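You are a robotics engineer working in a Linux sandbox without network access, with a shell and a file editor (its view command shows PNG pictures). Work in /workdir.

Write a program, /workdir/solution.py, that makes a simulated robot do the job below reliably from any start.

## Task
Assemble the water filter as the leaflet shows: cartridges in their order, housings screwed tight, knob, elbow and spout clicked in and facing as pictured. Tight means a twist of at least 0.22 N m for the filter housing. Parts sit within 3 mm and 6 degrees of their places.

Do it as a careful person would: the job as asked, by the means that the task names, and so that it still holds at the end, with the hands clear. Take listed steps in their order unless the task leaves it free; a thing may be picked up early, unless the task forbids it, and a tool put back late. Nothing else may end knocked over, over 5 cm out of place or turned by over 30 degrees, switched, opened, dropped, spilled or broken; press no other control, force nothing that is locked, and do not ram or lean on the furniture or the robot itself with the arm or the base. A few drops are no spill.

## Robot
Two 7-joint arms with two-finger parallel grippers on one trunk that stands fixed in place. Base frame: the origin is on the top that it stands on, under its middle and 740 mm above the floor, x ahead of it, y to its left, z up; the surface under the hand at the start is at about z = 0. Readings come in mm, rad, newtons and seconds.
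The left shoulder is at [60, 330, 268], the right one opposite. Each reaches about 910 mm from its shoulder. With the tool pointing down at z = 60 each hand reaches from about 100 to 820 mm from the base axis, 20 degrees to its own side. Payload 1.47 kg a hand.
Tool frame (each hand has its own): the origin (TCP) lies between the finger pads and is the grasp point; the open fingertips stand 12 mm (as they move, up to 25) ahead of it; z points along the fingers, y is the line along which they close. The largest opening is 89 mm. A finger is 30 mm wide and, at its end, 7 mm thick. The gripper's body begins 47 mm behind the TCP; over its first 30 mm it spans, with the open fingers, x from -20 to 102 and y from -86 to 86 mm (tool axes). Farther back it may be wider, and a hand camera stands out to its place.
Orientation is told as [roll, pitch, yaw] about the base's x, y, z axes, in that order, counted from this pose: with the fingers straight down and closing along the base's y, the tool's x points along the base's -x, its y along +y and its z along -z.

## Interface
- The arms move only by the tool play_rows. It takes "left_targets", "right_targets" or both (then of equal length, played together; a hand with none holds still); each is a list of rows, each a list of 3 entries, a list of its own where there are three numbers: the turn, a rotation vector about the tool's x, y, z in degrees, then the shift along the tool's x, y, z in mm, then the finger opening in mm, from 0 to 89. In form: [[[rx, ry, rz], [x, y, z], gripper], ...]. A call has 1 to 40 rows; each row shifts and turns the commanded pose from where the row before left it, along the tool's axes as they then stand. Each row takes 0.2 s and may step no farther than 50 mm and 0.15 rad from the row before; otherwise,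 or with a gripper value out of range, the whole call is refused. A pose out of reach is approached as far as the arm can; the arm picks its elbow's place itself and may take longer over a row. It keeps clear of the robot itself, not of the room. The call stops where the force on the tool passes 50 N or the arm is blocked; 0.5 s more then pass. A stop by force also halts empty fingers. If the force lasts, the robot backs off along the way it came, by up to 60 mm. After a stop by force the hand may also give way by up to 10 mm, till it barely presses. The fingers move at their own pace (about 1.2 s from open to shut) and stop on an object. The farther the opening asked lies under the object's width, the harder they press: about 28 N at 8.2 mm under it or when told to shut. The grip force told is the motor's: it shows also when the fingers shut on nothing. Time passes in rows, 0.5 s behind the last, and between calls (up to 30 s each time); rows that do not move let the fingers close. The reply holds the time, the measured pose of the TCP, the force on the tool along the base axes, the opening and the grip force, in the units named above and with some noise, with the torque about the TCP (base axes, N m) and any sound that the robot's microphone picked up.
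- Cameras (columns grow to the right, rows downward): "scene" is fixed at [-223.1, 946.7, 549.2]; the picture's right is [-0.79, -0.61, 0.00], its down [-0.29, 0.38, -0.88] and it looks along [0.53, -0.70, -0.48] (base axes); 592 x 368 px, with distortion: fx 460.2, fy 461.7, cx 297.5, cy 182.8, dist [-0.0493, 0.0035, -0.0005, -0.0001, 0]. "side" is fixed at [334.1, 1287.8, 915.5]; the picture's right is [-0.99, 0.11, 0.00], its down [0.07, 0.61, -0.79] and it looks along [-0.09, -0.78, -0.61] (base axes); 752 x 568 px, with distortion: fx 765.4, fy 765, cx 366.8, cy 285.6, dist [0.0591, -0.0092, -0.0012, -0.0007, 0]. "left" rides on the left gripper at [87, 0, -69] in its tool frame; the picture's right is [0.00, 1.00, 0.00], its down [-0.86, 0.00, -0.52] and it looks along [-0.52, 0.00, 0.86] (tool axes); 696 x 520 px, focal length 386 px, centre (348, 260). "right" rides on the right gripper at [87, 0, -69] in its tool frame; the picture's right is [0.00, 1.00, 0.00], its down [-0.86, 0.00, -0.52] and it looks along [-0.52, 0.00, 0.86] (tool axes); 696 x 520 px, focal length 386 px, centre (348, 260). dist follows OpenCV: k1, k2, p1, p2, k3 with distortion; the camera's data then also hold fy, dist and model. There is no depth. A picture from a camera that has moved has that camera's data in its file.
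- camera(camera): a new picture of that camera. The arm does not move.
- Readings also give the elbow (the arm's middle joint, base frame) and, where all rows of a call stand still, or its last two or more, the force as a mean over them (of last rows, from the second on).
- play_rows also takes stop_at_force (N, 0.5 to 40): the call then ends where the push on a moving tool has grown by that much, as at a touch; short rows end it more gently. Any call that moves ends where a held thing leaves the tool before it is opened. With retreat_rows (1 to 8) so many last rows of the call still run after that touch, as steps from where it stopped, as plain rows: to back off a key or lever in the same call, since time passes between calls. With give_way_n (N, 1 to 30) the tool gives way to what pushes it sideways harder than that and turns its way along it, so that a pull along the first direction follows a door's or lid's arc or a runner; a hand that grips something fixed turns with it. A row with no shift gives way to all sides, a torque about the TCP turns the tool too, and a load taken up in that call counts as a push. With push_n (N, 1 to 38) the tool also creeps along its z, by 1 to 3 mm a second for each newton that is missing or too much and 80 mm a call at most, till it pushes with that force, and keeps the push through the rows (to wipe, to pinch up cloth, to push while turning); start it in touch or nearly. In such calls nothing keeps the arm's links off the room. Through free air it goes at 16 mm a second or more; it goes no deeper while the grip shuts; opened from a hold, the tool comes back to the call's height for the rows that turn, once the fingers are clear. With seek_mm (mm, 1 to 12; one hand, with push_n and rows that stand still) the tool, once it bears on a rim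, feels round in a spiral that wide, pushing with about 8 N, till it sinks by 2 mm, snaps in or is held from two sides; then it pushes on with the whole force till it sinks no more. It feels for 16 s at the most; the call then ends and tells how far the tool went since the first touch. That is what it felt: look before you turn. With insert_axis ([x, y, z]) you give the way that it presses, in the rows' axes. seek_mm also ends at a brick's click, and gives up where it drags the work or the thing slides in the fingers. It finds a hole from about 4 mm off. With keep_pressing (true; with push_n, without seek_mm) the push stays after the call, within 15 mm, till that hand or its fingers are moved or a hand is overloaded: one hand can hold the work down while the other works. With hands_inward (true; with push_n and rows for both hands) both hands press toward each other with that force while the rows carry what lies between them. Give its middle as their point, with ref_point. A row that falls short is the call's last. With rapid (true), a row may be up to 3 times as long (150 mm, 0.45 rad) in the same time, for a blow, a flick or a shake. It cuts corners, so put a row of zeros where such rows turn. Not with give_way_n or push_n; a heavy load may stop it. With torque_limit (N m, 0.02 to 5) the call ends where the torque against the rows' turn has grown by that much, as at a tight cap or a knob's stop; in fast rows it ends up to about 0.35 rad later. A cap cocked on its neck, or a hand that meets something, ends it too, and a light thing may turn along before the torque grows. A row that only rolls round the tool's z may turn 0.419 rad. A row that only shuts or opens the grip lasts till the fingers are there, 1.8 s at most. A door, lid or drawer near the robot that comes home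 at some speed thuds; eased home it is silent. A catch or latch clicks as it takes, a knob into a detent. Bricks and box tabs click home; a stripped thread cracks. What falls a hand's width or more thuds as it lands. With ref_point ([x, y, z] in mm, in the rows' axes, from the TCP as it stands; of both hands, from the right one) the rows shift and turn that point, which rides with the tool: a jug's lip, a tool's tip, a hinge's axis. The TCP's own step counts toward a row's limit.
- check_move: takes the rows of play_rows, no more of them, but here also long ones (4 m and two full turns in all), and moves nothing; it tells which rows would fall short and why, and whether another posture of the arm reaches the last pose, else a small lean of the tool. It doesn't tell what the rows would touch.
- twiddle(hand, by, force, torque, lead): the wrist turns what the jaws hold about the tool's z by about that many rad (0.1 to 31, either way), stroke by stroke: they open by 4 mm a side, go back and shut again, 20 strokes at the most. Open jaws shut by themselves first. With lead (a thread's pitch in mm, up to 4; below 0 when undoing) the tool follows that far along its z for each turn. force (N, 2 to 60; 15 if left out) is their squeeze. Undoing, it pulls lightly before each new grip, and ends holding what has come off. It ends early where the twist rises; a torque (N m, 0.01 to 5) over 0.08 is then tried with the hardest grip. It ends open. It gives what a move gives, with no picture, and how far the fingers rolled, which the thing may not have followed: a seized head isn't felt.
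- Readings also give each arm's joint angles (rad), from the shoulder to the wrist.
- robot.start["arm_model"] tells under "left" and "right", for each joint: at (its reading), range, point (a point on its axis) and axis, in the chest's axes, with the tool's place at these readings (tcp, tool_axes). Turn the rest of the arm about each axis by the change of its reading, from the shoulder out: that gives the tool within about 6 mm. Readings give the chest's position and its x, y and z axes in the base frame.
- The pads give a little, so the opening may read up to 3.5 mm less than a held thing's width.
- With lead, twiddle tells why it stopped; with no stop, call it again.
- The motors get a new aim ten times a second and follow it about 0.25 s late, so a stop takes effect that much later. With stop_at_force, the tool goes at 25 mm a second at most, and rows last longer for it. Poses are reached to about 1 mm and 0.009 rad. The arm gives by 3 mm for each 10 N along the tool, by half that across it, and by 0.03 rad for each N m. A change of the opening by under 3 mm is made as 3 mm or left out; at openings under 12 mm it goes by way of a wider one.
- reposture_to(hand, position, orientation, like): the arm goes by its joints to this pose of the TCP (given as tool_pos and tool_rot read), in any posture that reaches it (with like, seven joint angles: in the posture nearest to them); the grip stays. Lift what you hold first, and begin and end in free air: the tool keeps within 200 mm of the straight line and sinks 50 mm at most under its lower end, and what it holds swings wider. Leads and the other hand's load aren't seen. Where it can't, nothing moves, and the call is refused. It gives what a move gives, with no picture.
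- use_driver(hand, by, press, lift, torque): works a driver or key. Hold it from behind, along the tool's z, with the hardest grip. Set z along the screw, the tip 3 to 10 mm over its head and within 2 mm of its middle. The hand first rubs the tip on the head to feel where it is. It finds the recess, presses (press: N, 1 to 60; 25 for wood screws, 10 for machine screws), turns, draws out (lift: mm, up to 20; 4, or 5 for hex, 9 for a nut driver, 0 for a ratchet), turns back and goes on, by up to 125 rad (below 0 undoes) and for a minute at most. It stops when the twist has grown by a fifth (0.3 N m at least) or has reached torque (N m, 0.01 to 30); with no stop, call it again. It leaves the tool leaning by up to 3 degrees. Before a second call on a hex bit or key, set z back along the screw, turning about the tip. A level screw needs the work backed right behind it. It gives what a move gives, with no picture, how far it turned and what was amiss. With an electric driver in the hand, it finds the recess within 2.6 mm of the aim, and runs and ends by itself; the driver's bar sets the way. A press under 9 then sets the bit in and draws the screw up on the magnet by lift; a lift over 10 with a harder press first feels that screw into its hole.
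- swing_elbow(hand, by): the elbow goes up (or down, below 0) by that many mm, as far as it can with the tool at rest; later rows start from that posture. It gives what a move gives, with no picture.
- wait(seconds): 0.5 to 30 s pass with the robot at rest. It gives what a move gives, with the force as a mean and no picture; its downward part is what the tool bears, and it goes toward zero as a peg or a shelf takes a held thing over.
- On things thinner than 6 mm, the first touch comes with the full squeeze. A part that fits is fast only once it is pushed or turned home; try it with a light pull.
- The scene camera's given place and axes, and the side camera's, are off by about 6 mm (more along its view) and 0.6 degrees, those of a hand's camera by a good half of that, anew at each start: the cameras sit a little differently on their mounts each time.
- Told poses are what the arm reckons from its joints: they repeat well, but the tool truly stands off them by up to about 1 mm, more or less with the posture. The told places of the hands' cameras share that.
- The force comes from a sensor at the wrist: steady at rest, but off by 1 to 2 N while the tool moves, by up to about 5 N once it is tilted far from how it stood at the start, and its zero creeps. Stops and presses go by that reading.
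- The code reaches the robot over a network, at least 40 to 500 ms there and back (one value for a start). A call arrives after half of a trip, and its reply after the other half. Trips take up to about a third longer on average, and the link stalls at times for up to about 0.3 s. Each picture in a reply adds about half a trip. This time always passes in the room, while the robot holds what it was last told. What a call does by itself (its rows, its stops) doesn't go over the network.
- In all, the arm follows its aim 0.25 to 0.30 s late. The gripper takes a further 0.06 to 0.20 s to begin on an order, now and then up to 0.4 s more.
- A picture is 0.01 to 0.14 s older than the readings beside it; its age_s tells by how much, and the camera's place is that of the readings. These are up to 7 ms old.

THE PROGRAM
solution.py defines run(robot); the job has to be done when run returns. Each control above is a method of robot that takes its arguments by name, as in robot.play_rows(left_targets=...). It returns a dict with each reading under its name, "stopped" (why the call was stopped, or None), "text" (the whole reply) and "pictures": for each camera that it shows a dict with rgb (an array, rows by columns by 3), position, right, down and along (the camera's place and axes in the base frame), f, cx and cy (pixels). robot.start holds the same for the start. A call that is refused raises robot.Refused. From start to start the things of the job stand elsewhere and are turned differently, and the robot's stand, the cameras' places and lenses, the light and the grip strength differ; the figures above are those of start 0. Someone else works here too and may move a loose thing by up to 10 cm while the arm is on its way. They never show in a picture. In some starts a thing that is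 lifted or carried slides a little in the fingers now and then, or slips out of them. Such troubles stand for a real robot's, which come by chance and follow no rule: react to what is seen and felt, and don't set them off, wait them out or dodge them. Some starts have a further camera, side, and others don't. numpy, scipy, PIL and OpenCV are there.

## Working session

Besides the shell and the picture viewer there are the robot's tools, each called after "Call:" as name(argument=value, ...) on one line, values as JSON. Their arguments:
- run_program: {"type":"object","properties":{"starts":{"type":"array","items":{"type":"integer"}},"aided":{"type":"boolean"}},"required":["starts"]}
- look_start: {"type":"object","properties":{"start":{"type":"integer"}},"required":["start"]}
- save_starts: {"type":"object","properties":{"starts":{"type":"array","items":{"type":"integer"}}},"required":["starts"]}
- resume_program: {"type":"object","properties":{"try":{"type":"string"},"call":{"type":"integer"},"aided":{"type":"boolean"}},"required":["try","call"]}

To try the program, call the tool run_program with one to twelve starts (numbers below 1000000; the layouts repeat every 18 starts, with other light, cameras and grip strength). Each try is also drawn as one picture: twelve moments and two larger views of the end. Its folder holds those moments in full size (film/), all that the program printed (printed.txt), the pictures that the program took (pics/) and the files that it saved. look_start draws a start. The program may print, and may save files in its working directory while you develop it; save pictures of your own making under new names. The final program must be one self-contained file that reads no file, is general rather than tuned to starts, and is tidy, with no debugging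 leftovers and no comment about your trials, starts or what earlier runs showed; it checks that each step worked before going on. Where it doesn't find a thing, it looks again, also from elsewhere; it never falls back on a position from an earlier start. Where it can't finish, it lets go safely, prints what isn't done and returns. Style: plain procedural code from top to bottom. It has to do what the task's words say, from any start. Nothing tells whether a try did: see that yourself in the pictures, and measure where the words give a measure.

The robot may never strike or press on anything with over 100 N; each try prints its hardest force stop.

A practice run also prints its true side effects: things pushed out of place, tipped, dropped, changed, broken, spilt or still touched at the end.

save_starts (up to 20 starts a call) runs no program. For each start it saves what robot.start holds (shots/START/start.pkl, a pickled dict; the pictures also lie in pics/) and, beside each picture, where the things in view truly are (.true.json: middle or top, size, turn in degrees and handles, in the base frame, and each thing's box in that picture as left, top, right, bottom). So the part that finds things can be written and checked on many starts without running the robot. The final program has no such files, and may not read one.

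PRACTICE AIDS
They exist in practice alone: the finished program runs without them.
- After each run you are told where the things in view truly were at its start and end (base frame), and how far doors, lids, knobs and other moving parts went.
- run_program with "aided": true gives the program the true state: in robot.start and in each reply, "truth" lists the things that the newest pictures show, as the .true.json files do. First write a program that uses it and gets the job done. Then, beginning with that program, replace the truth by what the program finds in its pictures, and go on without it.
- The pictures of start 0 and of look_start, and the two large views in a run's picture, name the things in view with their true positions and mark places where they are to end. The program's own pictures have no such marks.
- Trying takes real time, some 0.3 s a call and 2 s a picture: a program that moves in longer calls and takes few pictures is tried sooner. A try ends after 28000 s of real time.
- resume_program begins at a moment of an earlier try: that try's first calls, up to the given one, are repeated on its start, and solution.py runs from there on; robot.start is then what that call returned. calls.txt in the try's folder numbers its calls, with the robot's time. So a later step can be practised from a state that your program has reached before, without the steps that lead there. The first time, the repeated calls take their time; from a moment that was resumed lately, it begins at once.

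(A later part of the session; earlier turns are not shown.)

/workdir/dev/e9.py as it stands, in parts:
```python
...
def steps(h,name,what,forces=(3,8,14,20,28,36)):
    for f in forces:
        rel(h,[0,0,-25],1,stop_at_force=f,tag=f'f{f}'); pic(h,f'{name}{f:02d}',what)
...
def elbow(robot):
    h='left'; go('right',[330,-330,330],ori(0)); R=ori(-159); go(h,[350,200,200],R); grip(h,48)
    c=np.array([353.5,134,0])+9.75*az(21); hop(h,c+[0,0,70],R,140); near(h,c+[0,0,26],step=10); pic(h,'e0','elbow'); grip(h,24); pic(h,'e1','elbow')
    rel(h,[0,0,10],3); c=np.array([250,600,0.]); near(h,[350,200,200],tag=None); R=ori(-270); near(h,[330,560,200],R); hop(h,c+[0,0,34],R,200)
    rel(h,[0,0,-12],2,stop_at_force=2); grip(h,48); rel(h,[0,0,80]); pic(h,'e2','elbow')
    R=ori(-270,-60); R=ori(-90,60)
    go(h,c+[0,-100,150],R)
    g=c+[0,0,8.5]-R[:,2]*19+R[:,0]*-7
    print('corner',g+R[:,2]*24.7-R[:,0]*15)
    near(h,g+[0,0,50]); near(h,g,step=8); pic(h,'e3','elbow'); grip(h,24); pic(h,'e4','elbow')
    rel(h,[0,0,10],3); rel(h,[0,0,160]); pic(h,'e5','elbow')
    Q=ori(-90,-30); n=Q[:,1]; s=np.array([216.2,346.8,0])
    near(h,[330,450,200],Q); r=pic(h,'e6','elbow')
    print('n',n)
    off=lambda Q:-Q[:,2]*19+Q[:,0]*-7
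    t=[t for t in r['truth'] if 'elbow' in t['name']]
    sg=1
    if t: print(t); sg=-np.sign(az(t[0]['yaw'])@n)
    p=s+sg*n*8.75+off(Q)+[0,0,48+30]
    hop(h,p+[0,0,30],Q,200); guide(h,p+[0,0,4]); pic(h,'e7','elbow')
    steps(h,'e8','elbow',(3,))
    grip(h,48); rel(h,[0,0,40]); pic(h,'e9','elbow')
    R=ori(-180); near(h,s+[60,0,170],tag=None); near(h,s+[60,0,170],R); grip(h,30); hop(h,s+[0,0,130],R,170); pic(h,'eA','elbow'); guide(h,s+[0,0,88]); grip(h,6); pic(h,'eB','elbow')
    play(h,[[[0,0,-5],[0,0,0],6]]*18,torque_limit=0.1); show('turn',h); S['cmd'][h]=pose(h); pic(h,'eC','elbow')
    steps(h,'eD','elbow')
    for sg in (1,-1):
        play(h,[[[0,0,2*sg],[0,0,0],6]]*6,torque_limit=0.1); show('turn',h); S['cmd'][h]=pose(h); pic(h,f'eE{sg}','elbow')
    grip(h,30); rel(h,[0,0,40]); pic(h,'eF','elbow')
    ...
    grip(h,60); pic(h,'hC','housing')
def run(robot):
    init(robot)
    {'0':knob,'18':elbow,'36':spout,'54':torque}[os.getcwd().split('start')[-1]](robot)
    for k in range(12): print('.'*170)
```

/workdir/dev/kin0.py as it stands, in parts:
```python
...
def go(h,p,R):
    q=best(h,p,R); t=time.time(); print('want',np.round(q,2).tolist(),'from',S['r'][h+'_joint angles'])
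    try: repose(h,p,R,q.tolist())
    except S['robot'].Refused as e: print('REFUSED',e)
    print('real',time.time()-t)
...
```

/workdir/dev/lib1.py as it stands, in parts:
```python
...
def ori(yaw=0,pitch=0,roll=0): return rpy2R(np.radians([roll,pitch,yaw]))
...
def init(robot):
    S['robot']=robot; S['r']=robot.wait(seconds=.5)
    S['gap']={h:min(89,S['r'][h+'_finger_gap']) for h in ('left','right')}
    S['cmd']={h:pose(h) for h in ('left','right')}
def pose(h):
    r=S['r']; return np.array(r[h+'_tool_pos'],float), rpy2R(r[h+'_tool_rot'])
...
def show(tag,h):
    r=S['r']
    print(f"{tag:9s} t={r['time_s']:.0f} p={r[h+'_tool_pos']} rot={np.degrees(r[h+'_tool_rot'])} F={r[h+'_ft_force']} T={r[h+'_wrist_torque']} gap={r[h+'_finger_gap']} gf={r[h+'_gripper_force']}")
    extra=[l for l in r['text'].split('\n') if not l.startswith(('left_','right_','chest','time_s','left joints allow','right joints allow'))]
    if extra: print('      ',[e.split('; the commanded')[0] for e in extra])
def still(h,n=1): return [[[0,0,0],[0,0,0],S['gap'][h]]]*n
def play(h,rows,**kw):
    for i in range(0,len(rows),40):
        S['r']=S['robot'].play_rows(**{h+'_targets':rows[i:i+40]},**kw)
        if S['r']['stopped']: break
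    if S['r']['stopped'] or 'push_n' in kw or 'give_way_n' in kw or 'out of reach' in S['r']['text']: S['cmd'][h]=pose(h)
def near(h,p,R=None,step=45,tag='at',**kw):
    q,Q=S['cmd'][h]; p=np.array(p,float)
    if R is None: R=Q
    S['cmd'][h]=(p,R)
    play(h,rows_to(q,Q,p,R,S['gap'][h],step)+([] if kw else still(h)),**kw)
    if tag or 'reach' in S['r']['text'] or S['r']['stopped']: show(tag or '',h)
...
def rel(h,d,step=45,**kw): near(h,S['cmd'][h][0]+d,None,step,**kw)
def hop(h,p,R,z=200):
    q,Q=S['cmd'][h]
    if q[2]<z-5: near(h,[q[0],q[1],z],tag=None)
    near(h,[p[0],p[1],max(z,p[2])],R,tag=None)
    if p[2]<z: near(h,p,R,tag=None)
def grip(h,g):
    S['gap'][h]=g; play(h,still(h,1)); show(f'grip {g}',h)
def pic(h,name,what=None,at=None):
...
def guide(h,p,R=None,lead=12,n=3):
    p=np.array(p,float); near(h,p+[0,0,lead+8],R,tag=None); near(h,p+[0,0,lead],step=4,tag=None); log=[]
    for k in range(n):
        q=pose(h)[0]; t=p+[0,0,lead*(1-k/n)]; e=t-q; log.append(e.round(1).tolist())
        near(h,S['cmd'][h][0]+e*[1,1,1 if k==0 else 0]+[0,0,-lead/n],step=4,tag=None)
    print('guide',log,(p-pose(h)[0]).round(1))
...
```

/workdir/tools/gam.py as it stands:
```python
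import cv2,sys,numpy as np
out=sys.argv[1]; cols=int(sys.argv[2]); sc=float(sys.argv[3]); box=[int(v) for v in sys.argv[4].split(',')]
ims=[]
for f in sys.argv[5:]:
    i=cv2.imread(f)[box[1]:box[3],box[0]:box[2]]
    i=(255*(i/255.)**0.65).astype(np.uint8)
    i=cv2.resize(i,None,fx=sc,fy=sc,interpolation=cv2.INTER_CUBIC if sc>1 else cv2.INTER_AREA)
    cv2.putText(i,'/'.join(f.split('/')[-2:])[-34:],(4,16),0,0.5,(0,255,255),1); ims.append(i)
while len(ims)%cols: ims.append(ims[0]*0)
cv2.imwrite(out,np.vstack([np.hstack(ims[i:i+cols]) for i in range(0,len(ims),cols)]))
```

```bash
cd /workdir; cat > tools/pl.sh <<'E'
grep -v '^\.\.\.\.\|^want\|^real\|^guide\|^       \[-\?[0-9]' $1/printed.txt | sed 's/size \[[^]]*\]//; s/stopped in row \([0-9]*\) ([a-z]* hand): the force on the tool changed by as much as was asked/stop\1/; s/  */ /g; s/\. /.0 /g' | cut -c1-${2:-200}
E
for s in 0 36; do sh tools/pl.sh runs/010_start$s | tail -n +4; echo; done; sh tools/pl.sh runs/010_start54 | sed -n '/TRUTH h9/,$p' | sed 's/p=.*rot/rot/'; python tools/gam.py view/a.png 6 1.0 190,170,510,520 runs/010_start0/k[0-5].png runs/010_start36/u[0-4].png runs/010_start36/u303.png runs/010_start36/s[0-3].png runs/010_start36/s403.png runs/010_start36/s436.png runs/010_start36/s6.png runs/010_start0/k4*.png
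```

```text
at t=14 p=[392.4, 469.1, 30.1] rot=[ -0.2 -0.1 177.2] F=[0.0, 0.3, -0.1] T=[-0.04, 0.01, 0.01] gap=45.2 gf=0.0
grip 14 t=16 p=[392.4, 469.1, 30.3] rot=[ -0.2 -0.1 177.2] F=[-0.1, 0.1, -0.1] T=[-0.02, 0.0, 0.0] gap=25.6 gf=27.9
at t=18 p=[393.0, 470.0, 40.4] rot=[ -0.2 -0.1 177.2] F=[-0.3, 0.1, -0.5] T=[-0.02, -0.04, 0.0] gap=25.6 gf=27.7
f3 t=33 p=[205.8, 171.8, 77.4] rot=[ 0.0 0.1 177.1] F=[-0.2, 0.1, 0.0] T=[0.0, -0.03, 0.0] gap=25.6 gf=27.9
 ['stop8']
f8 t=35 p=[206.0, 171.6, 77.3] rot=[ 0.0 0.1 177.1] F=[-0.3, 0.1, -0.4] T=[-0.01, -0.04, 0.0] gap=25.6 gf=27.9
 ['stop4']
f14 t=37 p=[205.7, 171.4, 76.7] rot=[ -0.2 0.0 177.0 ] F=[-0.3, 0.2, -0.2] T=[-0.03, -0.04, 0.0] gap=25.6 gf=28.1
 ['stop6']
f20 t=41 p=[206.7, 171.5, 74.5] rot=[ -0.2 0.2 177.0 ] F=[1.2, 0.4, 0.2] T=[0.0, -0.05, 0.0] gap=25.6 gf=27.6
 ['stop10']
f28 t=47 p=[207.2, 172.0, 57.5] rot=[ -0.1 0.1 177.0 ] F=[-2.4, 9.8, 23.0] T=[0.14, 0.03, -0.05] gap=25.2 gf=27.9
 ['heard: snap']
at t=49 p=[207.2, 172.0, 57.4] rot=[ 0.0 0.1 177.1] F=[3.5, 2.8, 0.8] T=[0.0, -0.12, -0.01] gap=25.2 gf=28.5
 ['stop4']
turn t=50 p=[207.2, 172.0, 57.4] rot=[ 0.1 0.1 176.5] F=[0.2, 0.1, 0.1] T=[-0.03, 0.01, -0.05] gap=25.2 gf=27.9
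 ['stopped in row 2 (left hand): the torque grew by the amount asked']
turn t=51 p=[207.2, 172.1, 57.4] rot=[ 0.1 0.1 177.5] F=[-0.2, -0.1, 0.1] T=[-0.01, 0.0, 0.05] gap=25.2 gf=27.5
 ['stopped in row 2 (left hand): the torque grew by the amount asked']
grip 45 t=52 p=[207.2, 172.1, 57.4] rot=[ 0.1 0.1 177.5] F=[-0.2, 0.0, 0.0] T=[0.0, -0.03, 0.0] gap=45.2 gf=0.0
at t=54 p=[206.7, 171.9, 98.0] rot=[ 0.2 0.1 177.5] F=[-0.4, 0.1, -0.2] T=[-0.01, -0.06, 0.0] gap=45.2 gf=0.0

 TRUTH u0 drip cup [366.0, 12.0, 10.0] yaw 165.0 tilt 0 [0.0, 20.0]
grip 34 t=12 p=[366.0, 12.4, 31.4] rot=[ -0.2 -0.1 -59.7] F=[-0.3, -0.1, 0.5] T=[0.0, -0.04, 0.0] gap=42.8 gf=23.0
 TRUTH u1 drip cup [366.0, 12.0, 10.0] yaw 165.0 tilt 0 [0.0, 20.0]
at t=13 p=[366.2, 12.2, 40.9] rot=[ -0.2 -0.1 -59.7] F=[0.0, 0.0, -0.4] T=[0.0, 0.0, 0.0] gap=42.8 gf=23.3
 t=16 p=[217.3, 55.9, 160.0] rot=[ 0.1 -0.1 -59.9] F=[0.2, -0.2, -0.2] T=[0.03, 0.04, 0.0] gap=34.0 gf=0.0
 ['heard: thud', 'stopped in row 5 (right hand): the held thing left the tool']
 TRUTH u2 drip cup [271.0, -7.0, 10.0] yaw 179.0 tilt 0 [0.0, 20.0]
f3 t=26 p=[216.9, 57.2, 62.8] rot=[ 0.0 0.0 -59.8] F=[-0.2, -0.2, 0.8] T=[-0.03, -0.01, 0.0] gap=34.0 gf=0.1
 ['stop12']
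 TRUTH u303 drip cup [271.0, -7.0, 10.0] yaw 179.0 tilt 0 [0.0, 20.0]
f8 t=28 p=[217.1, 57.5, 62.8] rot=[ 0.0 0.0 -59.8] F=[-0.1, 0.0, 0.4] T=[0.02, -0.02, -0.01] gap=34.0 gf=0.0
 ['stop5']
 TRUTH u308 drip cup [271.0, -7.0, 10.0] yaw 179.0 tilt 0 [0.0, 20.0]
grip 62 t=30 p=[217.1, 57.5, 62.7] rot=[ 0.0 0.1 -59.8] F=[0.0, -0.1, -0.1] T=[0.01, 0.0, 0.0] gap=61.9 gf=0.1
at t=31 p=[217.0, 56.7, 102.5] rot=[ 0.0 0.1 -59.8] F=[0.1, -0.1, -0.4] T=[0.02, 0.02, 0.0] gap=61.9 gf=0.0
 TRUTH u4 drip cup [271.0, -7.0, 10.0] yaw 179.0 tilt 0 [0.0, 20.0]
grip 35 t=32 p=[217.0, 56.8, 102.5] rot=[ 0.0 0.1 -59.8] F=[0.1, -0.3, -0.6] T=[0.04, 0.02, -0.01] gap=34.7 gf=0.0
 TRUTH s0 filter spout [327.0, -146.0, 88.0] yaw -94.0 tilt 0 [10.0, 165.0]
at t=39 p=[348.1, -148.4, 157.3] rot=[ 0.1 0.0 -4.0 ] F=[0.0, -0.2, -0.1] T=[0.03, 0.0, 0.0] gap=34.7 gf=0.1
grip 0 t=41 p=[348.0, -148.4, 157.3] rot=[ 0.1 0.0 -4.0 ] F=[-0.1, -0.3, 0.0] T=[0.07, -0.01, 0.01] gap=10.1 gf=28.0
 TRUTH s1 filter spout [327.0, -146.0, 88.0] yaw -94.0 tilt 0 [10.0, 166.0]
at t=44 p=[347.6, -148.6, 177.5] rot=[ 0.1 0.0 -4.0 ] F=[0.0, -0.2, -0.7] T=[0.03, 0.0, -0.01] gap=10.1 gf=27.9
at t=45 p=[348.3, -148.6, 257.8] rot=[ 0.1 0.0 -4.0 ] F=[0.1, -0.1, -1.0] T=[0.01, 0.02, -0.01] gap=10.1 gf=28.1
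 TRUTH s2 filter spout [327.0, -147.0, 188.0] yaw -94.0 tilt 0 [110.0, 266.0]
 TRUTH s3 filter spout [251.0, 57.0, 131.0] yaw -90.0 tilt 0 [53.0, 208.0]
f3 t=59 p=[272.9, 56.8, 182.6] rot=[-0.2 0.1 -0.1] F=[0.0, -0.2, 0.6] T=[0.01, 0.01, 0.0] gap=10.1 gf=28.0
 ['stop21']
 TRUTH s403 filter spout [251.0, 57.0, 113.0] yaw -90.0 tilt 0 [35.0, 191.0]
f8 t=61 p=[273.5, 57.9, 182.4] rot=[-0.2 0.1 -0.2] F=[0.1, -0.3, 0.7] T=[0.01, 0.04, -0.01] gap=10.1 gf=28.0
 ['stop7']
 TRUTH s408 filter spout [252.0, 58.0, 113.0] yaw -90.0 tilt 0 [35.0, 191.0]
f14 t=64 p=[274.1, 57.7, 182.5] rot=[ 0.0 0.1 -0.2] F=[-0.3, 0.6, 0.9] T=[0.07, -0.04, -0.01] gap=10.1 gf=27.7
 ['stop10']
 TRUTH s414 filter spout [252.0, 57.0, 113.0] yaw -90.0 tilt 1 [35.0, 192.0]
f20 t=67 p=[272.9, 57.1, 180.9] rot=[ 0.2 -0.2 0.1] F=[-1.2, -2.0, 1.1] T=[0.06, -0.04, 0.08] gap=10.1 gf=27.7
 ['heard: snap', 'stop12']
 TRUTH s420 filter spout [251.0, 57.0, 112.0] yaw -89.0 tilt 0 [34.0, 190.0]
f28 t=71 p=[272.9, 57.0, 180.2] rot=[ 0.3 -0.4 0.1] F=[-0.4, -1.1, -0.7] T=[0.09, -0.13, 0.08] gap=10.1 gf=27.7
 ['stop15']
 TRUTH s428 filter spout [251.0, 57.0, 112.0] yaw -89.0 tilt 0 [34.0, 190.0]
f36 t=76 p=[274.9, 57.3, 169.3] rot=[ 0.4 -0.2 -0.4] F=[-3.1, -11.9, 23.9] T=[-0.12, 0.05, 0.09] gap=10.1 gf=27.7
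 TRUTH s436 filter spout [251.0, 57.0, 112.0] yaw -89.0 tilt 0 [34.0, 190.0]
turn t=78 p=[275.0, 57.2, 169.0] rot=[ 0.6 0.1 -1.1] F=[-0.1, -1.6, 0.4] T=[0.14, -0.1, 0.09] gap=10.1 gf=28.0
 ['stopped in row 2 (right hand): the torque grew by the amount asked']
 TRUTH s51 filter spout [251.0, 57.0, 112.0] yaw -89.0 tilt 0 [34.0, 190.0]
turn t=79 p=[274.8, 57.3, 168.9] rot=[0.4 0.2 0.1] F=[-0.2, -0.1, -0.2] T=[0.0, -0.01, -0.01] gap=10.1 gf=28.4
 ['heard: pop', 'stopped in row 3 (right hand): the torque grew by the amount asked']
 TRUTH s5-1 filter spout [251.0, 57.0, 112.0] yaw -89.0 tilt 0 [34.0, 190.0]
grip 35 t=80 p=[274.9, 57.3, 168.8] rot=[0.4 0.2 0.1] F=[0.0, -0.2, -0.2] T=[0.04, 0.0, 0.0] gap=34.7 gf=0.0
 ['heard: snap']
at t=82 p=[274.7, 56.7, 228.9] rot=[0.4 0.1 0.1] F=[0.1, -0.1, -0.3] T=[0.02, 0.02, 0.0] gap=34.7 gf=0.1
 TRUTH s6 filter spout [251.0, 57.0, 112.0] yaw -89.0 tilt 0 [34.0, 189.0]

 TRUTH h9 filter housing [265.0, 213.0, 96.0] yaw -90.0 tilt 0 [46.0, 146.0]
turn t=79 rot=[ 0.0 -0.3 90.0 ] F=[-0.1, 2.9, -1.4] T=[-0.01, 0.01, 0.03] gap=50.8 gf=28.1
 TRUTH hA0 filter housing [265.0, 213.0, 94.0] yaw 30.0 tilt 0 [44.0, 144.0]
grip 59 t=81 rot=[ 0.0 -0.3 89.9] F=[-0.1, 0.5, -0.2] T=[-0.09, -0.02, 0.0] gap=58.9 gf=0.2
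grip 40 t=85 rot=[ 0.1 0.2 -30.0 ] F=[-1.9, -1.6, 1.1] T=[0.04, 0.05, -0.01] gap=50.8 gf=27.9
turn t=90 rot=[ 0.1 -0.2 90.1] F=[0.4, 0.3, 0.0] T=[-0.04, 0.0, -0.02] gap=50.8 gf=27.7
 TRUTH hA1 filter housing [265.0, 213.0, 92.0] yaw 150.0 tilt 0 [42.0, 142.0]
grip 59 t=92 rot=[ 0.1 -0.2 90.2] F=[0.0, 0.1, -0.3] T=[-0.02, -0.01, 0.0] gap=58.9 gf=0.1
grip 40 t=97 rot=[ 0.2 0.0 -30.0 ] F=[-0.4, -0.2, 0.7] T=[-0.11, 0.04, 0.02] gap=50.8 gf=27.6
turn t=101 rot=[ 0.1 -0.4 89.7] F=[-1.4, 3.1, 1.8] T=[-0.08, 0.0, 0.01] gap=50.8 gf=28.0
 TRUTH hA2 filter housing [265.0, 213.0, 90.0] yaw -90.0 tilt 0 [39.0, 140.0]
grip 59 t=103 rot=[-0.1 0.0 89.9] F=[0.4, 0.4, 0.2] T=[-0.09, 0.05, 0.0] gap=59.2 gf=0.0
grip 40 t=107 rot=[ 0.0 0.2 -29.8] F=[0.4, 1.1, 0.2] T=[-0.02, 0.0, -0.01] gap=50.8 gf=27.8
turn t=113 rot=[ 0.0 -0.1 89.9] F=[-0.4, 0.0, -0.3] T=[-0.07, -0.07, -0.04] gap=50.8 gf=28.0
 TRUTH hA3 filter housing [265.0, 213.0, 88.0] yaw 29.0 tilt 0 [38.0, 138.0]
grip 59 t=114 rot=[ 0.0 -0.1 90.0 ] F=[0.2, -0.2, 0.0] T=[0.0, 0.03, 0.0] gap=58.9 gf=0.1
grip 40 t=119 rot=[ 0.2 0.1 -29.9] F=[-0.9, -1.1, 0.1] T=[-0.05, 0.01, 0.01] gap=50.8 gf=27.4
turn t=122 rot=[ -0.1 -0.1 -157.5] F=[2.8, 1.3, 0.2] T=[-0.07, 0.14, -0.04] gap=50.0 gf=25.7
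 ['stopped in row 10 (left hand): the torque grew by the amount asked']
 TRUTH hA4 filter housing [265.0, 213.0, 87.0] yaw -86.0 tilt 0 [37.0, 137.0]
creep t=124 rot=[ -0.1 0.0 -160.3] F=[3.6, 2.1, 0.0] T=[-0.52, -0.2, -0.01] gap=50.0 gf=25.3
creep t=125 rot=[ -0.1 0.0 -163.2] F=[3.7, 1.9, -0.2] T=[-0.43, -0.09, 0.06] gap=50.0 gf=25.7
creep t=127 rot=[ -0.1 0.1 -166.3] F=[1.9, 3.1, 0.6] T=[-0.32, -0.29, 0.21] gap=50.0 gf=25.6
creep t=129 rot=[ 0.0 0.0 -168.8] F=[3.5, 1.8, 0.0] T=[0.02, -0.06, 0.28] gap=49.7 gf=25.2
 TRUTH hB03 filter housing [265.0, 213.0, 86.0] yaw -96.0 tilt 0 [36.0, 136.0]
creep t=131 rot=[ 0.0 0.0 -171.5] F=[2.6, 2.0, 0.0] T=[-0.02, 0.01, 0.33] gap=49.7 gf=24.5
creep t=132 rot=[ 0.0 0.0 -174.] F=[0.6, -0.7, -0.4] T=[-0.01, -0.02, 0.54] gap=49.7 gf=24.5
creep t=134 rot=[ 0.0 0.0 -176.8] F=[-0.1, 0.1, 0.0] T=[-0.07, 0.05, 0.79] gap=49.7 gf=25.1
creep t=136 rot=[ 0.0 0.1 -179.9] F=[3.9, 1.6, -0.3] T=[0.02, 0.04, 0.72] gap=50.0 gf=26.1
 TRUTH hB07 filter housing [265.0, 213.0, 86.0] yaw -101.0 tilt 0 [36.0, 136.0]
creep t=138 rot=[ 0.0 -0.1 177.0 ] F=[-1.2, 0.3, 0.5] T=[-0.01, 0.0, 0.51] gap=50.4 gf=26.4
creep t=139 rot=[ 0.0 0.0 173.8] F=[2.6, 1.8, -0.2] T=[0.02, -0.01, 0.53] gap=50.8 gf=27.1
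creep t=141 rot=[ 0.0 0.0 170.7] F=[-0.1, 0.6, -0.4] T=[-0.13, 0.04, 0.6] gap=50.8 gf=27.8
creep t=143 rot=[ 0.0 0.1 167.6] F=[2.8, 1.6, 0.0] T=[-0.02, -0.05, 0.46] gap=50.8 gf=28.0
 TRUTH hB11 filter housing [265.0, 213.0, 86.0] yaw -102.0 tilt 0 [36.0, 136.0]
creep t=145 rot=[ 0.0 -0.1 164.5] F=[1.1, 2.6, 0.2] T=[0.02, -0.05, 0.24] gap=50.8 gf=27.6
creep t=146 rot=[ 0.0 -0.3 161.2] F=[-3.6, 1.4, 1.7] T=[0.04, 0.02, 0.27] gap=50.4 gf=27.1
creep t=148 rot=[ 0.1 -0.2 158.2] F=[-0.2, 3.3, 1.6] T=[-0.05, 0.02, 0.29] gap=50.0 gf=26.4
creep t=150 rot=[ 0.0 -0.2 155.7] F=[2.8, 2.8, 0.3] T=[-0.09, 0.08, 0.37] gap=49.7 gf=25.4
 TRUTH hB15 filter housing [265.0, 213.0, 86.0] yaw -102.0 tilt 0 [36.0, 136.0]
creep t=152 rot=[ 0.0 -0.2 153.1] F=[0.1, -0.3, 0.1] T=[-0.12, 0.06, 0.45] gap=49.7 gf=24.2
creep t=153 rot=[ 0.0 -0.2 150.4] F=[-1.0, 3.0, 1.3] T=[0.04, 0.02, 0.88] gap=49.7 gf=25.2
creep t=155 rot=[ 0.0 0.0 147.2] F=[3.1, 2.5, -0.6] T=[-0.14, 0.06, 0.7] gap=50.0 gf=25.8
creep t=156 rot=[ -0.1 -0.1 144.2] F=[-1.3, 4.4, 1.2] T=[0.03, 0.05, 0.67] gap=50.4 gf=27.1
 TRUTH hB19 filter housing [265.0, 213.0, 86.0] yaw -103.0 tilt 0 [36.0, 136.0]
creep t=159 rot=[ -0.1 -0.2 140.9] F=[1.0, 2.3, -0.6] T=[0.05, -0.03, 0.57] gap=50.8 gf=27.8
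creep t=160 rot=[ -0.1 0.2 137.8] F=[1.9, 3.8, -0.1] T=[0.0, -0.01, 0.54] gap=50.8 gf=27.6
creep t=162 rot=[ 0.0 0.0 134.9] F=[1.9, 3.6, -0.2] T=[-0.04, -0.03, 0.48] gap=50.8 gf=27.6
creep t=163 rot=[ -0.1 -0.2 131.3] F=[0.2, 3.3, 0.7] T=[0.03, 0.07, 0.45] gap=50.8 gf=27.2
 TRUTH hB23 filter housing [265.0, 213.0, 86.0] yaw -103.0 tilt 0 [36.0, 136.0]
grip 60 t=165 rot=[ -0.1 -0.2 130.7] F=[0.3, 0.1, -0.3] T=[-0.04, 0.04, 0.0] gap=59.6 gf=0.0
 TRUTH hC filter housing [265.0, 213.0, 86.0] yaw -103.0 tilt 0 [36.0, 136.0]
```

View /workdir/view/a.png

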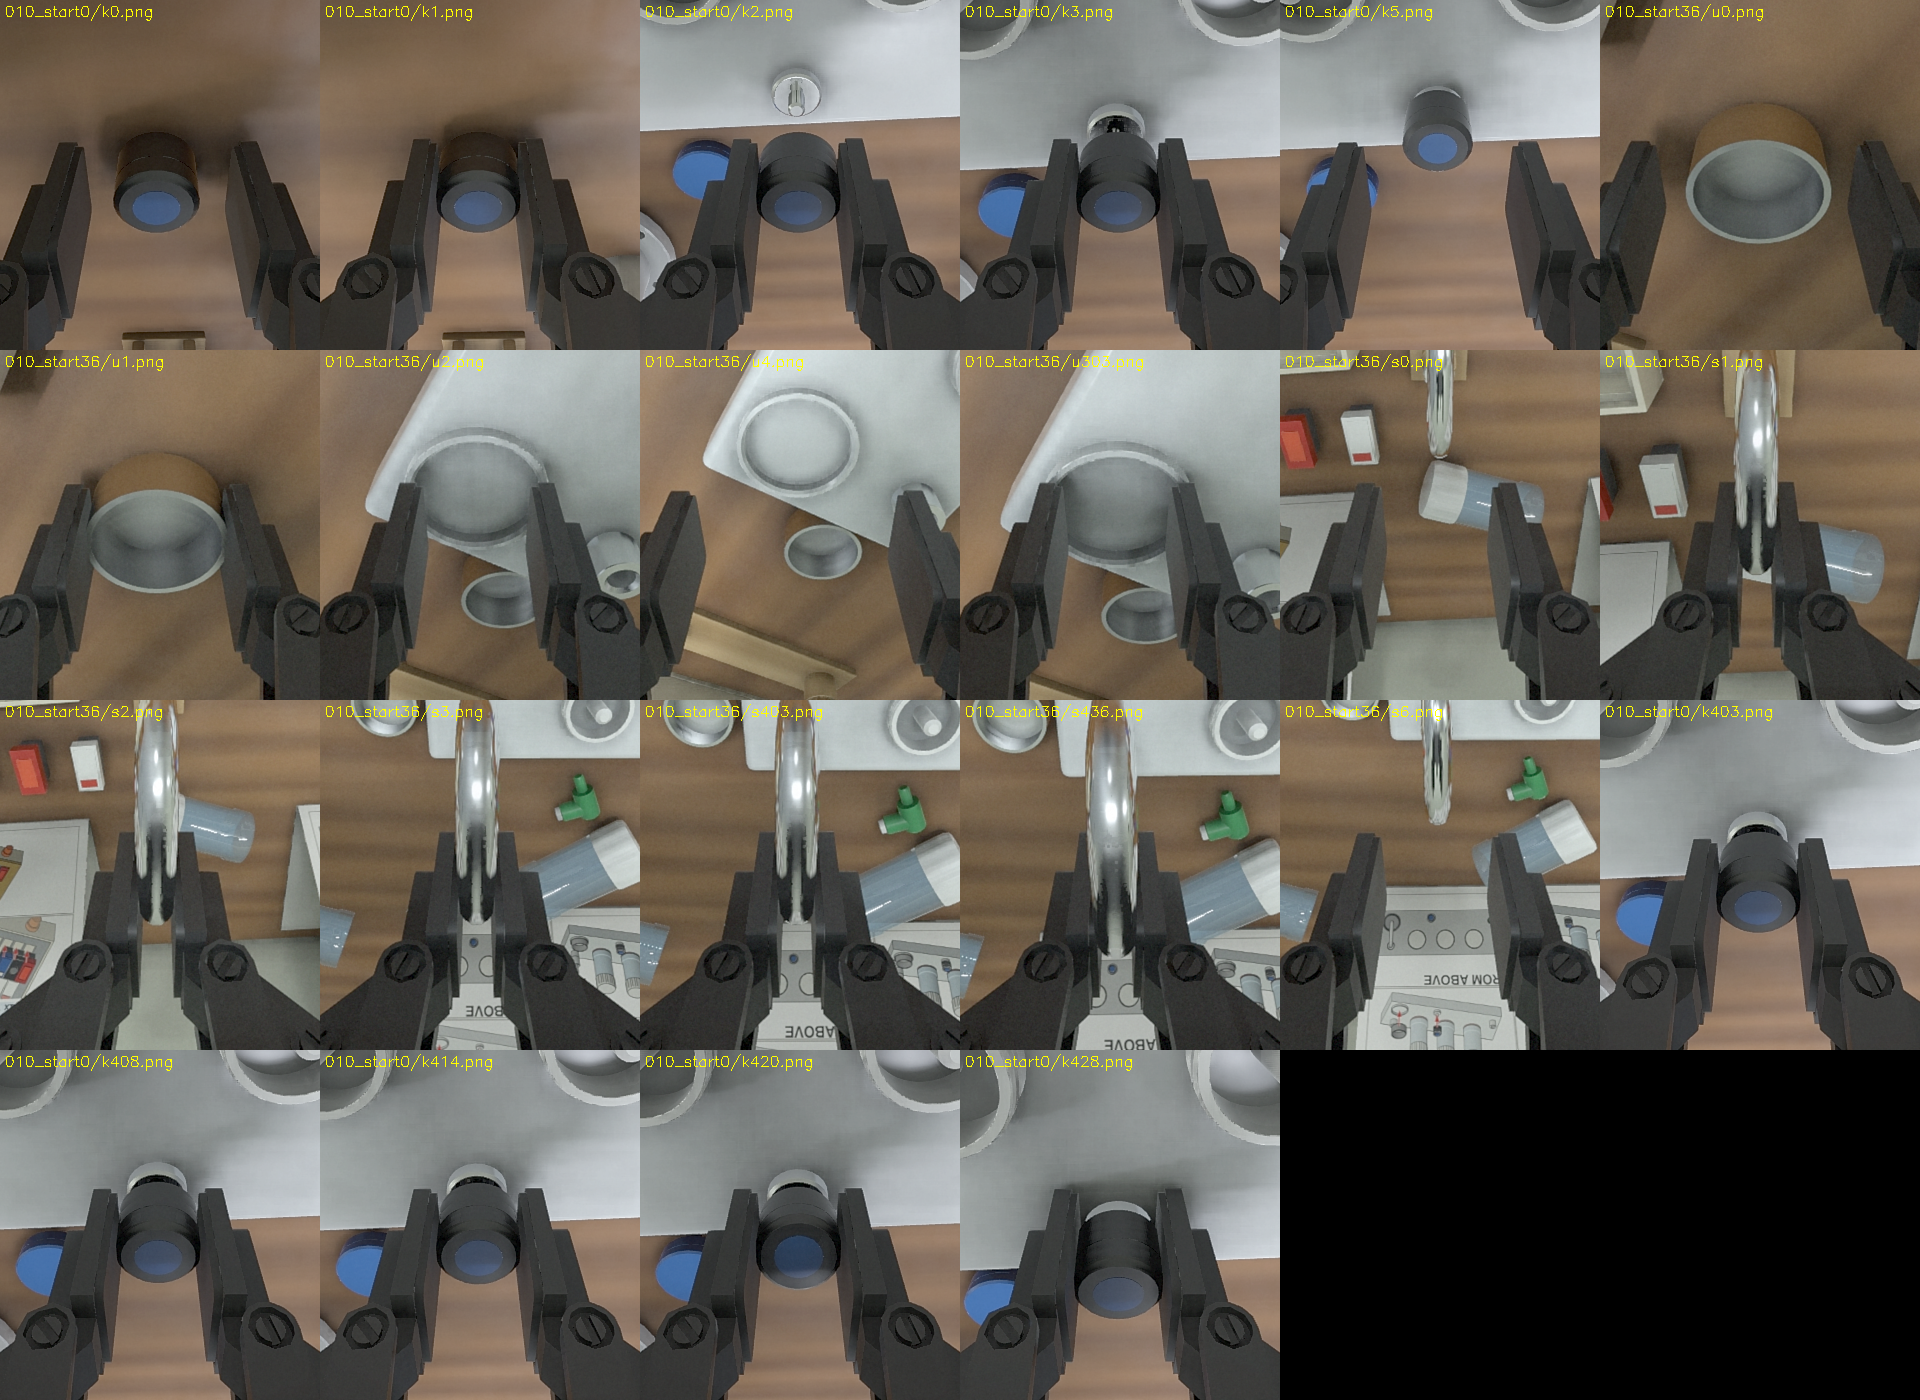

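```bash
cd /workdir; sh tools/pl.sh runs/010_start18 | sed -n '4,32p'; python tools/gam.py view/a.png 5 1.0 170,120,530,520 runs/010_start18/e[0-4].png
```

```text
at t=14 p=[362.1, 137.7, 26.0] rot=[ 0.0 0.0 -158.9] F=[0.0, 0.1, 0.0] T=[-0.02, 0.01, 0.02] gap=48.0 gf=0.1
 TRUTH e0 inlet elbow [354.0, 134.0, 8.0] yaw 112.0 tilt 90 [-1.0, 17.0]
grip 24 t=16 p=[362.1, 137.7, 26.1] rot=[ 0.0 0.0 -158.9] F=[0.0, 0.1, 0.6] T=[-0.01, 0.01, 0.02] gap=34.4 gf=25.2
 TRUTH e1 inlet elbow [353.0, 134.0, 8.0] yaw 112.0 tilt 90 [-1.0, 17.0]
at t=19 p=[362.2, 137.7, 36.0] rot=[ 0.0 -0.1 -158.9] F=[0.4, 0.1, 0.1] T=[-0.02, 0.06, 0.01] gap=34.4 gf=25.3
at t=25 p=[330.1, 560.6, 199.9] rot=[-0.2 -0.2 90.0 ] F=[0.5, 0.2, -0.7] T=[-0.03, 0.06, 0.01] gap=34.4 gf=25.2
at t=31 p=[249.7, 600.2, 26.1] rot=[-0.1 -0.2 90.1] F=[-0.1, 0.0, 0.5] T=[0.01, 0.01, 0.0] gap=34.4 gf=25.7
 ['stop6']
grip 48 t=32 p=[249.7, 600.1, 26.0] rot=[-0.1 -0.2 90.1] F=[0.3, -0.1, -0.3] T=[0.01, 0.04, 0.0] gap=48.0 gf=0.1
at t=34 p=[250.1, 599.9, 106.5] rot=[-0.3 -0.2 90.1] F=[0.2, 0.2, -0.3] T=[-0.03, 0.03, 0.0] gap=48.0 gf=0.0
 TRUTH e2 inlet elbow [250.0, 609.0, 8.0] yaw 1.0 tilt 90 [-1.0, 17.0]
repose t=39 p=[249.9, 499.2, 149.9] rot=[ 0.0 60.2 -90.0 ] F=[0.3, 1.8, 0.3] T=[-0.18, 0.04, -0.04] gap=48.0 gf=0.0
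corner [250.0 593.9 -13.4]
at t=42 p=[250.2, 579.8, 61.4] rot=[ -0.1 60.2 -90.0 ] F=[0.5, 1.5, 1.0] T=[-0.25, 0.05, -0.01] gap=48.0 gf=0.0
at t=44 p=[249.9, 580.0, 32.9] rot=[ -0.1 60.3 -90.0 ] F=[0.0, 2.0, 1.2] T=[-0.31, 0.02, -0.07] gap=48.0 gf=0.1
 ["left hand out of reach, approached as far as the arm can: row 5 (row 5: the arm would meet the robot's body; short by 7.0 mm and 0.0 rad)"]
 TRUTH e3 inlet elbow [250.0, 609.0, 8.0] yaw 1.0 tilt 90 [-1.0, 17.0]
grip 24 t=47 p=[249.8, 580.0, 32.8] rot=[ -0.2 60.0 -90.1] F=[0.1, 1.8, 0.6] T=[-0.22, 0.02, -0.07] gap=24.0 gf=0.2
 TRUTH e4 inlet elbow [248.0, 612.0, 8.0] yaw -10.0 tilt 90 [-1.0, 17.0]
at t=50 p=[250.0, 579.8, 43.0] rot=[ -0.2 60.0 -90.1] F=[0.4, 2.0, 0.8] T=[-0.27, 0.04, -0.04] gap=24.0 gf=0.0
at t=52 p=[249.8, 581.3, 202.9] rot=[ -0.1 59.9 -90.1] F=[0.3, 1.7, 0.7] T=[-0.22, 0.04, -0.04] gap=24.0 gf=0.2
 TRUTH e5 inlet elbow [248.0, 612.0, 8.0] yaw -10.0 tilt 90 [-1.0, 17.0]
at t=57 p=[330.4, 451.4, 200.5] rot=[ 0.3 -30.1 -90.4] F=[-0.3, -0.8, -0.6] T=[0.06, -0.04, 0.07] gap=24.0 gf=0.1
 TRUTH e6 inlet elbow [248.0, 612.0, 8.0] yaw -10.0 tilt 90 [-1.0, 17.0]
n [1.0 0.0 0.]
[{'name': 'inlet elbow', 'centre': [248.0, 612.0, 8.0], 'size': [34.0, 17.0, 40.0], 'yaw': -10.0, 'tilt': 90, 'foot_top_z': [-1.0, 17.0]}]
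 TRUTH e7 inlet elbow [248.0, 612.0, 8.0] yaw -10.0 tilt 90 [-1.0, 17.0]
f3 t=76 p=[208.6, 350.1, 77.5] rot=[ 0.1 -30.3 -90.3] F=[0.0, -1.0, -0.2] T=[0.1, -0.02, 0.06] gap=24.0 gf=0.1
 ['stop25']
```

View /workdir/view/a.png

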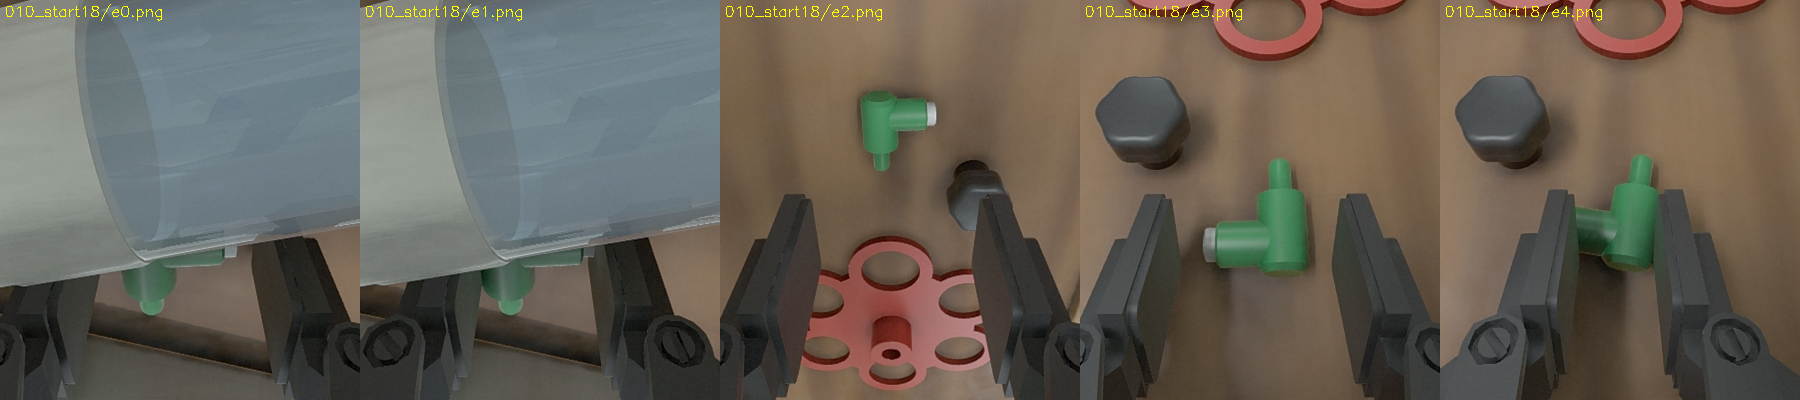

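```bash
cd /workdir; python - <<'E'
s=open('dev/e9.py').read()
s=s.replace("c=np.array([250,600,0.])","c=np.array([325,560,0.])").replace("g=c+[0,0,8.5]-R[:,2]*19+R[:,0]*-7","g=c+[0,0,8.5]-R[:,2]*18+R[:,0]*10.5").replace("off=lambda Q:-Q[:,2]*19+Q[:,0]*-7","off=lambda Q:-Q[:,2]*18+Q[:,0]*10.5")
s=s.replace("R=ori(-270,-60); R=ori(-90,60)","R=ori(-90,60); near(h,c+[0,0,250])").replace("go(h,c+[0,-100,150],R)","go(h,c+[0,0,200],R)")
s=s.replace("c=np.array([325,560,0.])","c=np.array([390,215,0.]) if 0 else np.array([330,660,0.])")
s=s[:s.index("def run(")]+'''
def cup(robot):
    h='right'; go('left',[330,560,330],ori(0)); R=ori(0); grip(h,62)
    c=np.array([366,12,0.]); R=ori(-60); hop(h,c+[0,0,80],R,280); near(h,c+[0,0,30],step=10); pic(h,'u0','cup'); grip(h,25); pic(h,'u1','cup')
    rel(h,[0,0,10],3); s=np.array([216.9,56.8,0]); hop(h,s+[0,0,100],R,160); guide(h,s+[0,0,72]); pic(h,'u2','cup'); steps(h,'u3','cup',(3,8))
    grip(h,62); rel(h,[0,0,40]); pic(h,'u4','cup')
def knob2(robot):
    h='left'; go('right',[330,-330,330],ori(0)); R=ori(-183); go(h,[350,450,200],R); grip(h,45)
    c=np.array([392.5,470,0]); hop(h,c+[0,0,70],R,140); near(h,c+[0,0,30],step=10); pic(h,'k0'); grip(h,14); pic(h,'k1')
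    rel(h,[0,0,10],3); s=np.array([205.7,171.7,0]); hop(h,s+[0,0,110],R,160); pic(h,'k2')
    for dx in (-2,-1,0,1,2):
        for dy in (-1,0,1):
            near(h,s+[dx,dy,82],tag=None); rel(h,[0,0,-16],1,stop_at_force=2,tag=f'{dx},{dy}')
            near(h,np.r_[pose(h)[0][:2],82],tag=None)
    near(h,s+[0,0,79],tag=None); play(h,still(h,2),push_n=22,seek_mm=3); show('seek',h); pic(h,'k3')
    grip(h,45); rel(h,[0,0,40]); pic(h,'k5')
def run(robot):
    init(robot)
    {'0':knob2,'18':elbow,'36':cup,'54':cup}[os.getcwd().split('start')[-1]](robot)
    print(' '*3000)
'''
open('dev/e10.py','w').write(s)
E
cat dev/lib1.py dev/kin0.py dev/e10.py > solution.py
```

```text
(no output)
```

Call:
run_program(starts=[0,18,36], aided=true)

```text
start 0: the program ran to its end; ended at 99 s after 66 calls; force stops 0; side effects: none; picture: runs/011_start0/film.png
truly, at the start (base frame, mm): filter base middle [245.0, 195.0, 29.0], turned -90.0 degrees; sealing ring middle [87.0, 475.0, 13.0], turned 89.0 degrees; sediment cartridge middle [324.0, 412.0, 43.0], turned 39.0 degrees; cartridge cap middle [412.0, 353.0, 6.0], turned 79.0 degrees; sealing ring middle [170.0, 474.0, 13.0], turned 89.0 degrees; carbon cartridge middle [420.0, 601.0, 43.0], turned -13.0 degrees; cartridge cap middle [135.0, 229.0, 6.0], turned -2.0 degrees; sealing ring middle [253.0, 473.0, 13.0], turned 89.0 degrees; mineral cartridge middle [16.0, 472.0, 43.0], turned 65.0 degrees; cartridge cap middle [387.0, 287.0, 6.0], turned -178.0 degrees; drip cup middle [366.0, 12.0, 10.0], turned 165.0 degrees; filter housing middle [416.0, 147.0, 26.0], turned 124.0 degrees; filter housing middle [488.0, -121.0, 26.0], turned -112.0 degrees; filter housing middle [71.0, -108.0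, 26.0], turned -42.0 degrees; filter spout middle [327.0, -146.0, 88.0], turned -94.0 degrees; inlet elbow middle [353.0, 134.0, 8.0], turned 112.0 degrees
truly, at the end (base frame, mm): filter base middle [245.0, 195.0, 29.0], turned -90.0 degrees; sealing ring middle [87.0, 475.0, 13.0], turned 89.0 degrees; sediment cartridge middle [324.0, 412.0, 43.0], turned 39.0 degrees; cartridge cap middle [412.0, 353.0, 6.0], turned 79.0 degrees; sealing ring middle [170.0, 474.0, 13.0], turned 89.0 degrees; carbon cartridge middle [420.0, 601.0, 43.0], turned -13.0 degrees; cartridge cap middle [135.0, 229.0, 6.0], turned -2.0 degrees; sealing ring middle [253.0, 473.0, 13.0], turned 89.0 degrees; mineral cartridge middle [16.0, 472.0, 43.0], turned 65.0 degrees; cartridge cap middle [387.0, 287.0, 6.0], turned -178.0 degrees; drip cup middle [366.0, 12.0, 10.0], turned 165.0 degrees; filter housing middle [416.0, 147.0, 26.0], turned 124.0 degrees; filter housing middle [488.0, -121.0, 26.0], turned -112.0 degrees; filter housing middle [71.0, -108.0, 26.0], turned -42.0 degrees; filter spout middle [327.0, -146.0, 88.0], turned -94.0 degrees; inlet elbow middle [353.0, 134.0, 8.0], turned 112.0 degrees

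start 18: the program ran to its end; ended at 137 s after 78 calls; force stops 0; side effects: none; picture: runs/011_start18/film.png
truly, at the start (base frame, mm): filter base middle [245.0, 195.0, 29.0], turned -90.0 degrees; sealing ring middle [87.0, 475.0, 13.0], turned 89.0 degrees; sediment cartridge middle [324.0, 412.0, 43.0], turned 39.0 degrees; cartridge cap middle [412.0, 352.0, 6.0], turned 79.0 degrees; sealing ring middle [170.0, 474.0, 13.0], turned 89.0 degrees; carbon cartridge middle [420.0, 600.0, 43.0], turned -13.0 degrees; cartridge cap middle [135.0, 229.0, 6.0], turned -2.0 degrees; sealing ring middle [253.0, 473.0, 13.0], turned 89.0 degrees; mineral cartridge middle [16.0, 472.0, 43.0], turned 65.0 degrees; cartridge cap middle [387.0, 287.0, 6.0], turned -178.0 degrees; drip cup middle [366.0, 12.0, 10.0], turned 165.0 degrees; filter housing middle [416.0, 146.0, 26.0], turned 124.0 degrees; filter housing middle [488.0, -121.0, 26.0], turned -112.0 degrees; filter housing middle [71.0, -108.0, 26.0], turned -42.0 degrees; filter spout middle [327.0, -146.0, 88.0], turned -94.0 degrees; inlet elbow middle [354.0, 134.0, 8.0], turned 112.0 degrees
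truly, at the end (base frame, mm): filter base middle [245.0, 195.0, 29.0], turned -90.0 degrees; sealing ring middle [87.0, 475.0, 13.0], turned 89.0 degrees; sediment cartridge middle [324.0, 412.0, 43.0], turned 39.0 degrees; cartridge cap middle [412.0, 352.0, 6.0], turned 79.0 degrees; sealing ring middle [170.0, 474.0, 13.0], turned 89.0 degrees; carbon cartridge middle [420.0, 600.0, 43.0], turned -13.0 degrees; cartridge cap middle [135.0, 229.0, 6.0], turned -2.0 degrees; sealing ring middle [253.0, 473.0, 13.0], turned 89.0 degrees; mineral cartridge middle [16.0, 472.0, 43.0], turned 65.0 degrees; cartridge cap middle [387.0, 287.0, 6.0], turned -178.0 degrees; drip cup middle [366.0, 12.0, 10.0], turned 165.0 degrees; filter housing middle [416.0, 146.0, 26.0], turned 124.0 degrees; filter housing middle [488.0, -121.0, 26.0], turned -112.0 degrees; filter housing middle [71.0, -108.0, 26.0], turned -42.0 degrees; filter spout middle [327.0, -146.0, 88.0], turned -94.0 degrees; inlet elbow middle [330.0, 669.0, 8.0], turned 1.0 degrees

start 36: the program ran to its end; ended at 31 s after 26 calls; force stops 0; side effects: none; picture: runs/011_start36/film.png
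truly, at the start (base frame, mm): filter base middle [245.0, 195.0, 29.0], turned -90.0 degrees; sealing ring middle [87.0, 475.0, 13.0], turned 89.0 degrees; sediment cartridge middle [324.0, 412.0, 43.0], turned 39.0 degrees; cartridge cap middle [412.0, 353.0, 6.0], turned 79.0 degrees; sealing ring middle [170.0, 474.0, 13.0], turned 89.0 degrees; carbon cartridge middle [420.0, 601.0, 43.0], turned -13.0 degrees; cartridge cap middle [135.0, 229.0, 6.0], turned -2.0 degrees; sealing ring middle [253.0, 473.0, 13.0], turned 89.0 degrees; mineral cartridge middle [16.0, 472.0, 43.0], turned 65.0 degrees; cartridge cap middle [387.0, 287.0, 6.0], turned -178.0 degrees; drip cup middle [366.0, 12.0, 10.0], turned 165.0 degrees; filter housing middle [416.0, 147.0, 26.0], turned 124.0 degrees; filter housing middle [488.0, -121.0, 26.0], turned -112.0 degrees; filter housing middle [71.0, -108.0, 26.0], turned -42.0 degrees; filter spout middle [327.0, -146.0, 88.0], turned -94.0 degrees; inlet elbow middle [353.0, 134.0, 8.0], turned 112.0 degrees
truly, at the end (base frame, mm): filter base middle [245.0, 195.0, 29.0], turned -90.0 degrees; sealing ring middle [87.0, 475.0, 13.0], turned 89.0 degrees; sediment cartridge middle [324.0, 412.0, 43.0], turned 39.0 degrees; cartridge cap middle [412.0, 353.0, 6.0], turned 79.0 degrees; sealing ring middle [170.0, 474.0, 13.0], turned 89.0 degrees; carbon cartridge middle [420.0, 601.0, 43.0], turned -13.0 degrees; cartridge cap middle [135.0, 229.0, 6.0], turned -2.0 degrees; sealing ring middle [253.0, 473.0, 13.0], turned 89.0 degrees; mineral cartridge middle [16.0, 472.0, 43.0], turned 65.0 degrees; cartridge cap middle [387.0, 287.0, 6.0], turned -178.0 degrees; drip cup middle [304.0, -51.0, 10.0], turned 170.0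 degrees; filter housing middle [416.0, 147.0, 26.0], turned 124.0 degrees; filter housing middle [488.0, -121.0, 26.0], turned -112.0 degrees; filter housing middle [71.0, -108.0, 26.0], turned -42.0 degrees; filter spout middle [327.0, -146.0, 88.0], turned -94.0 degrees; inlet elbow middle [353.0, 134.0, 8.0], turned 112.0 degrees
```

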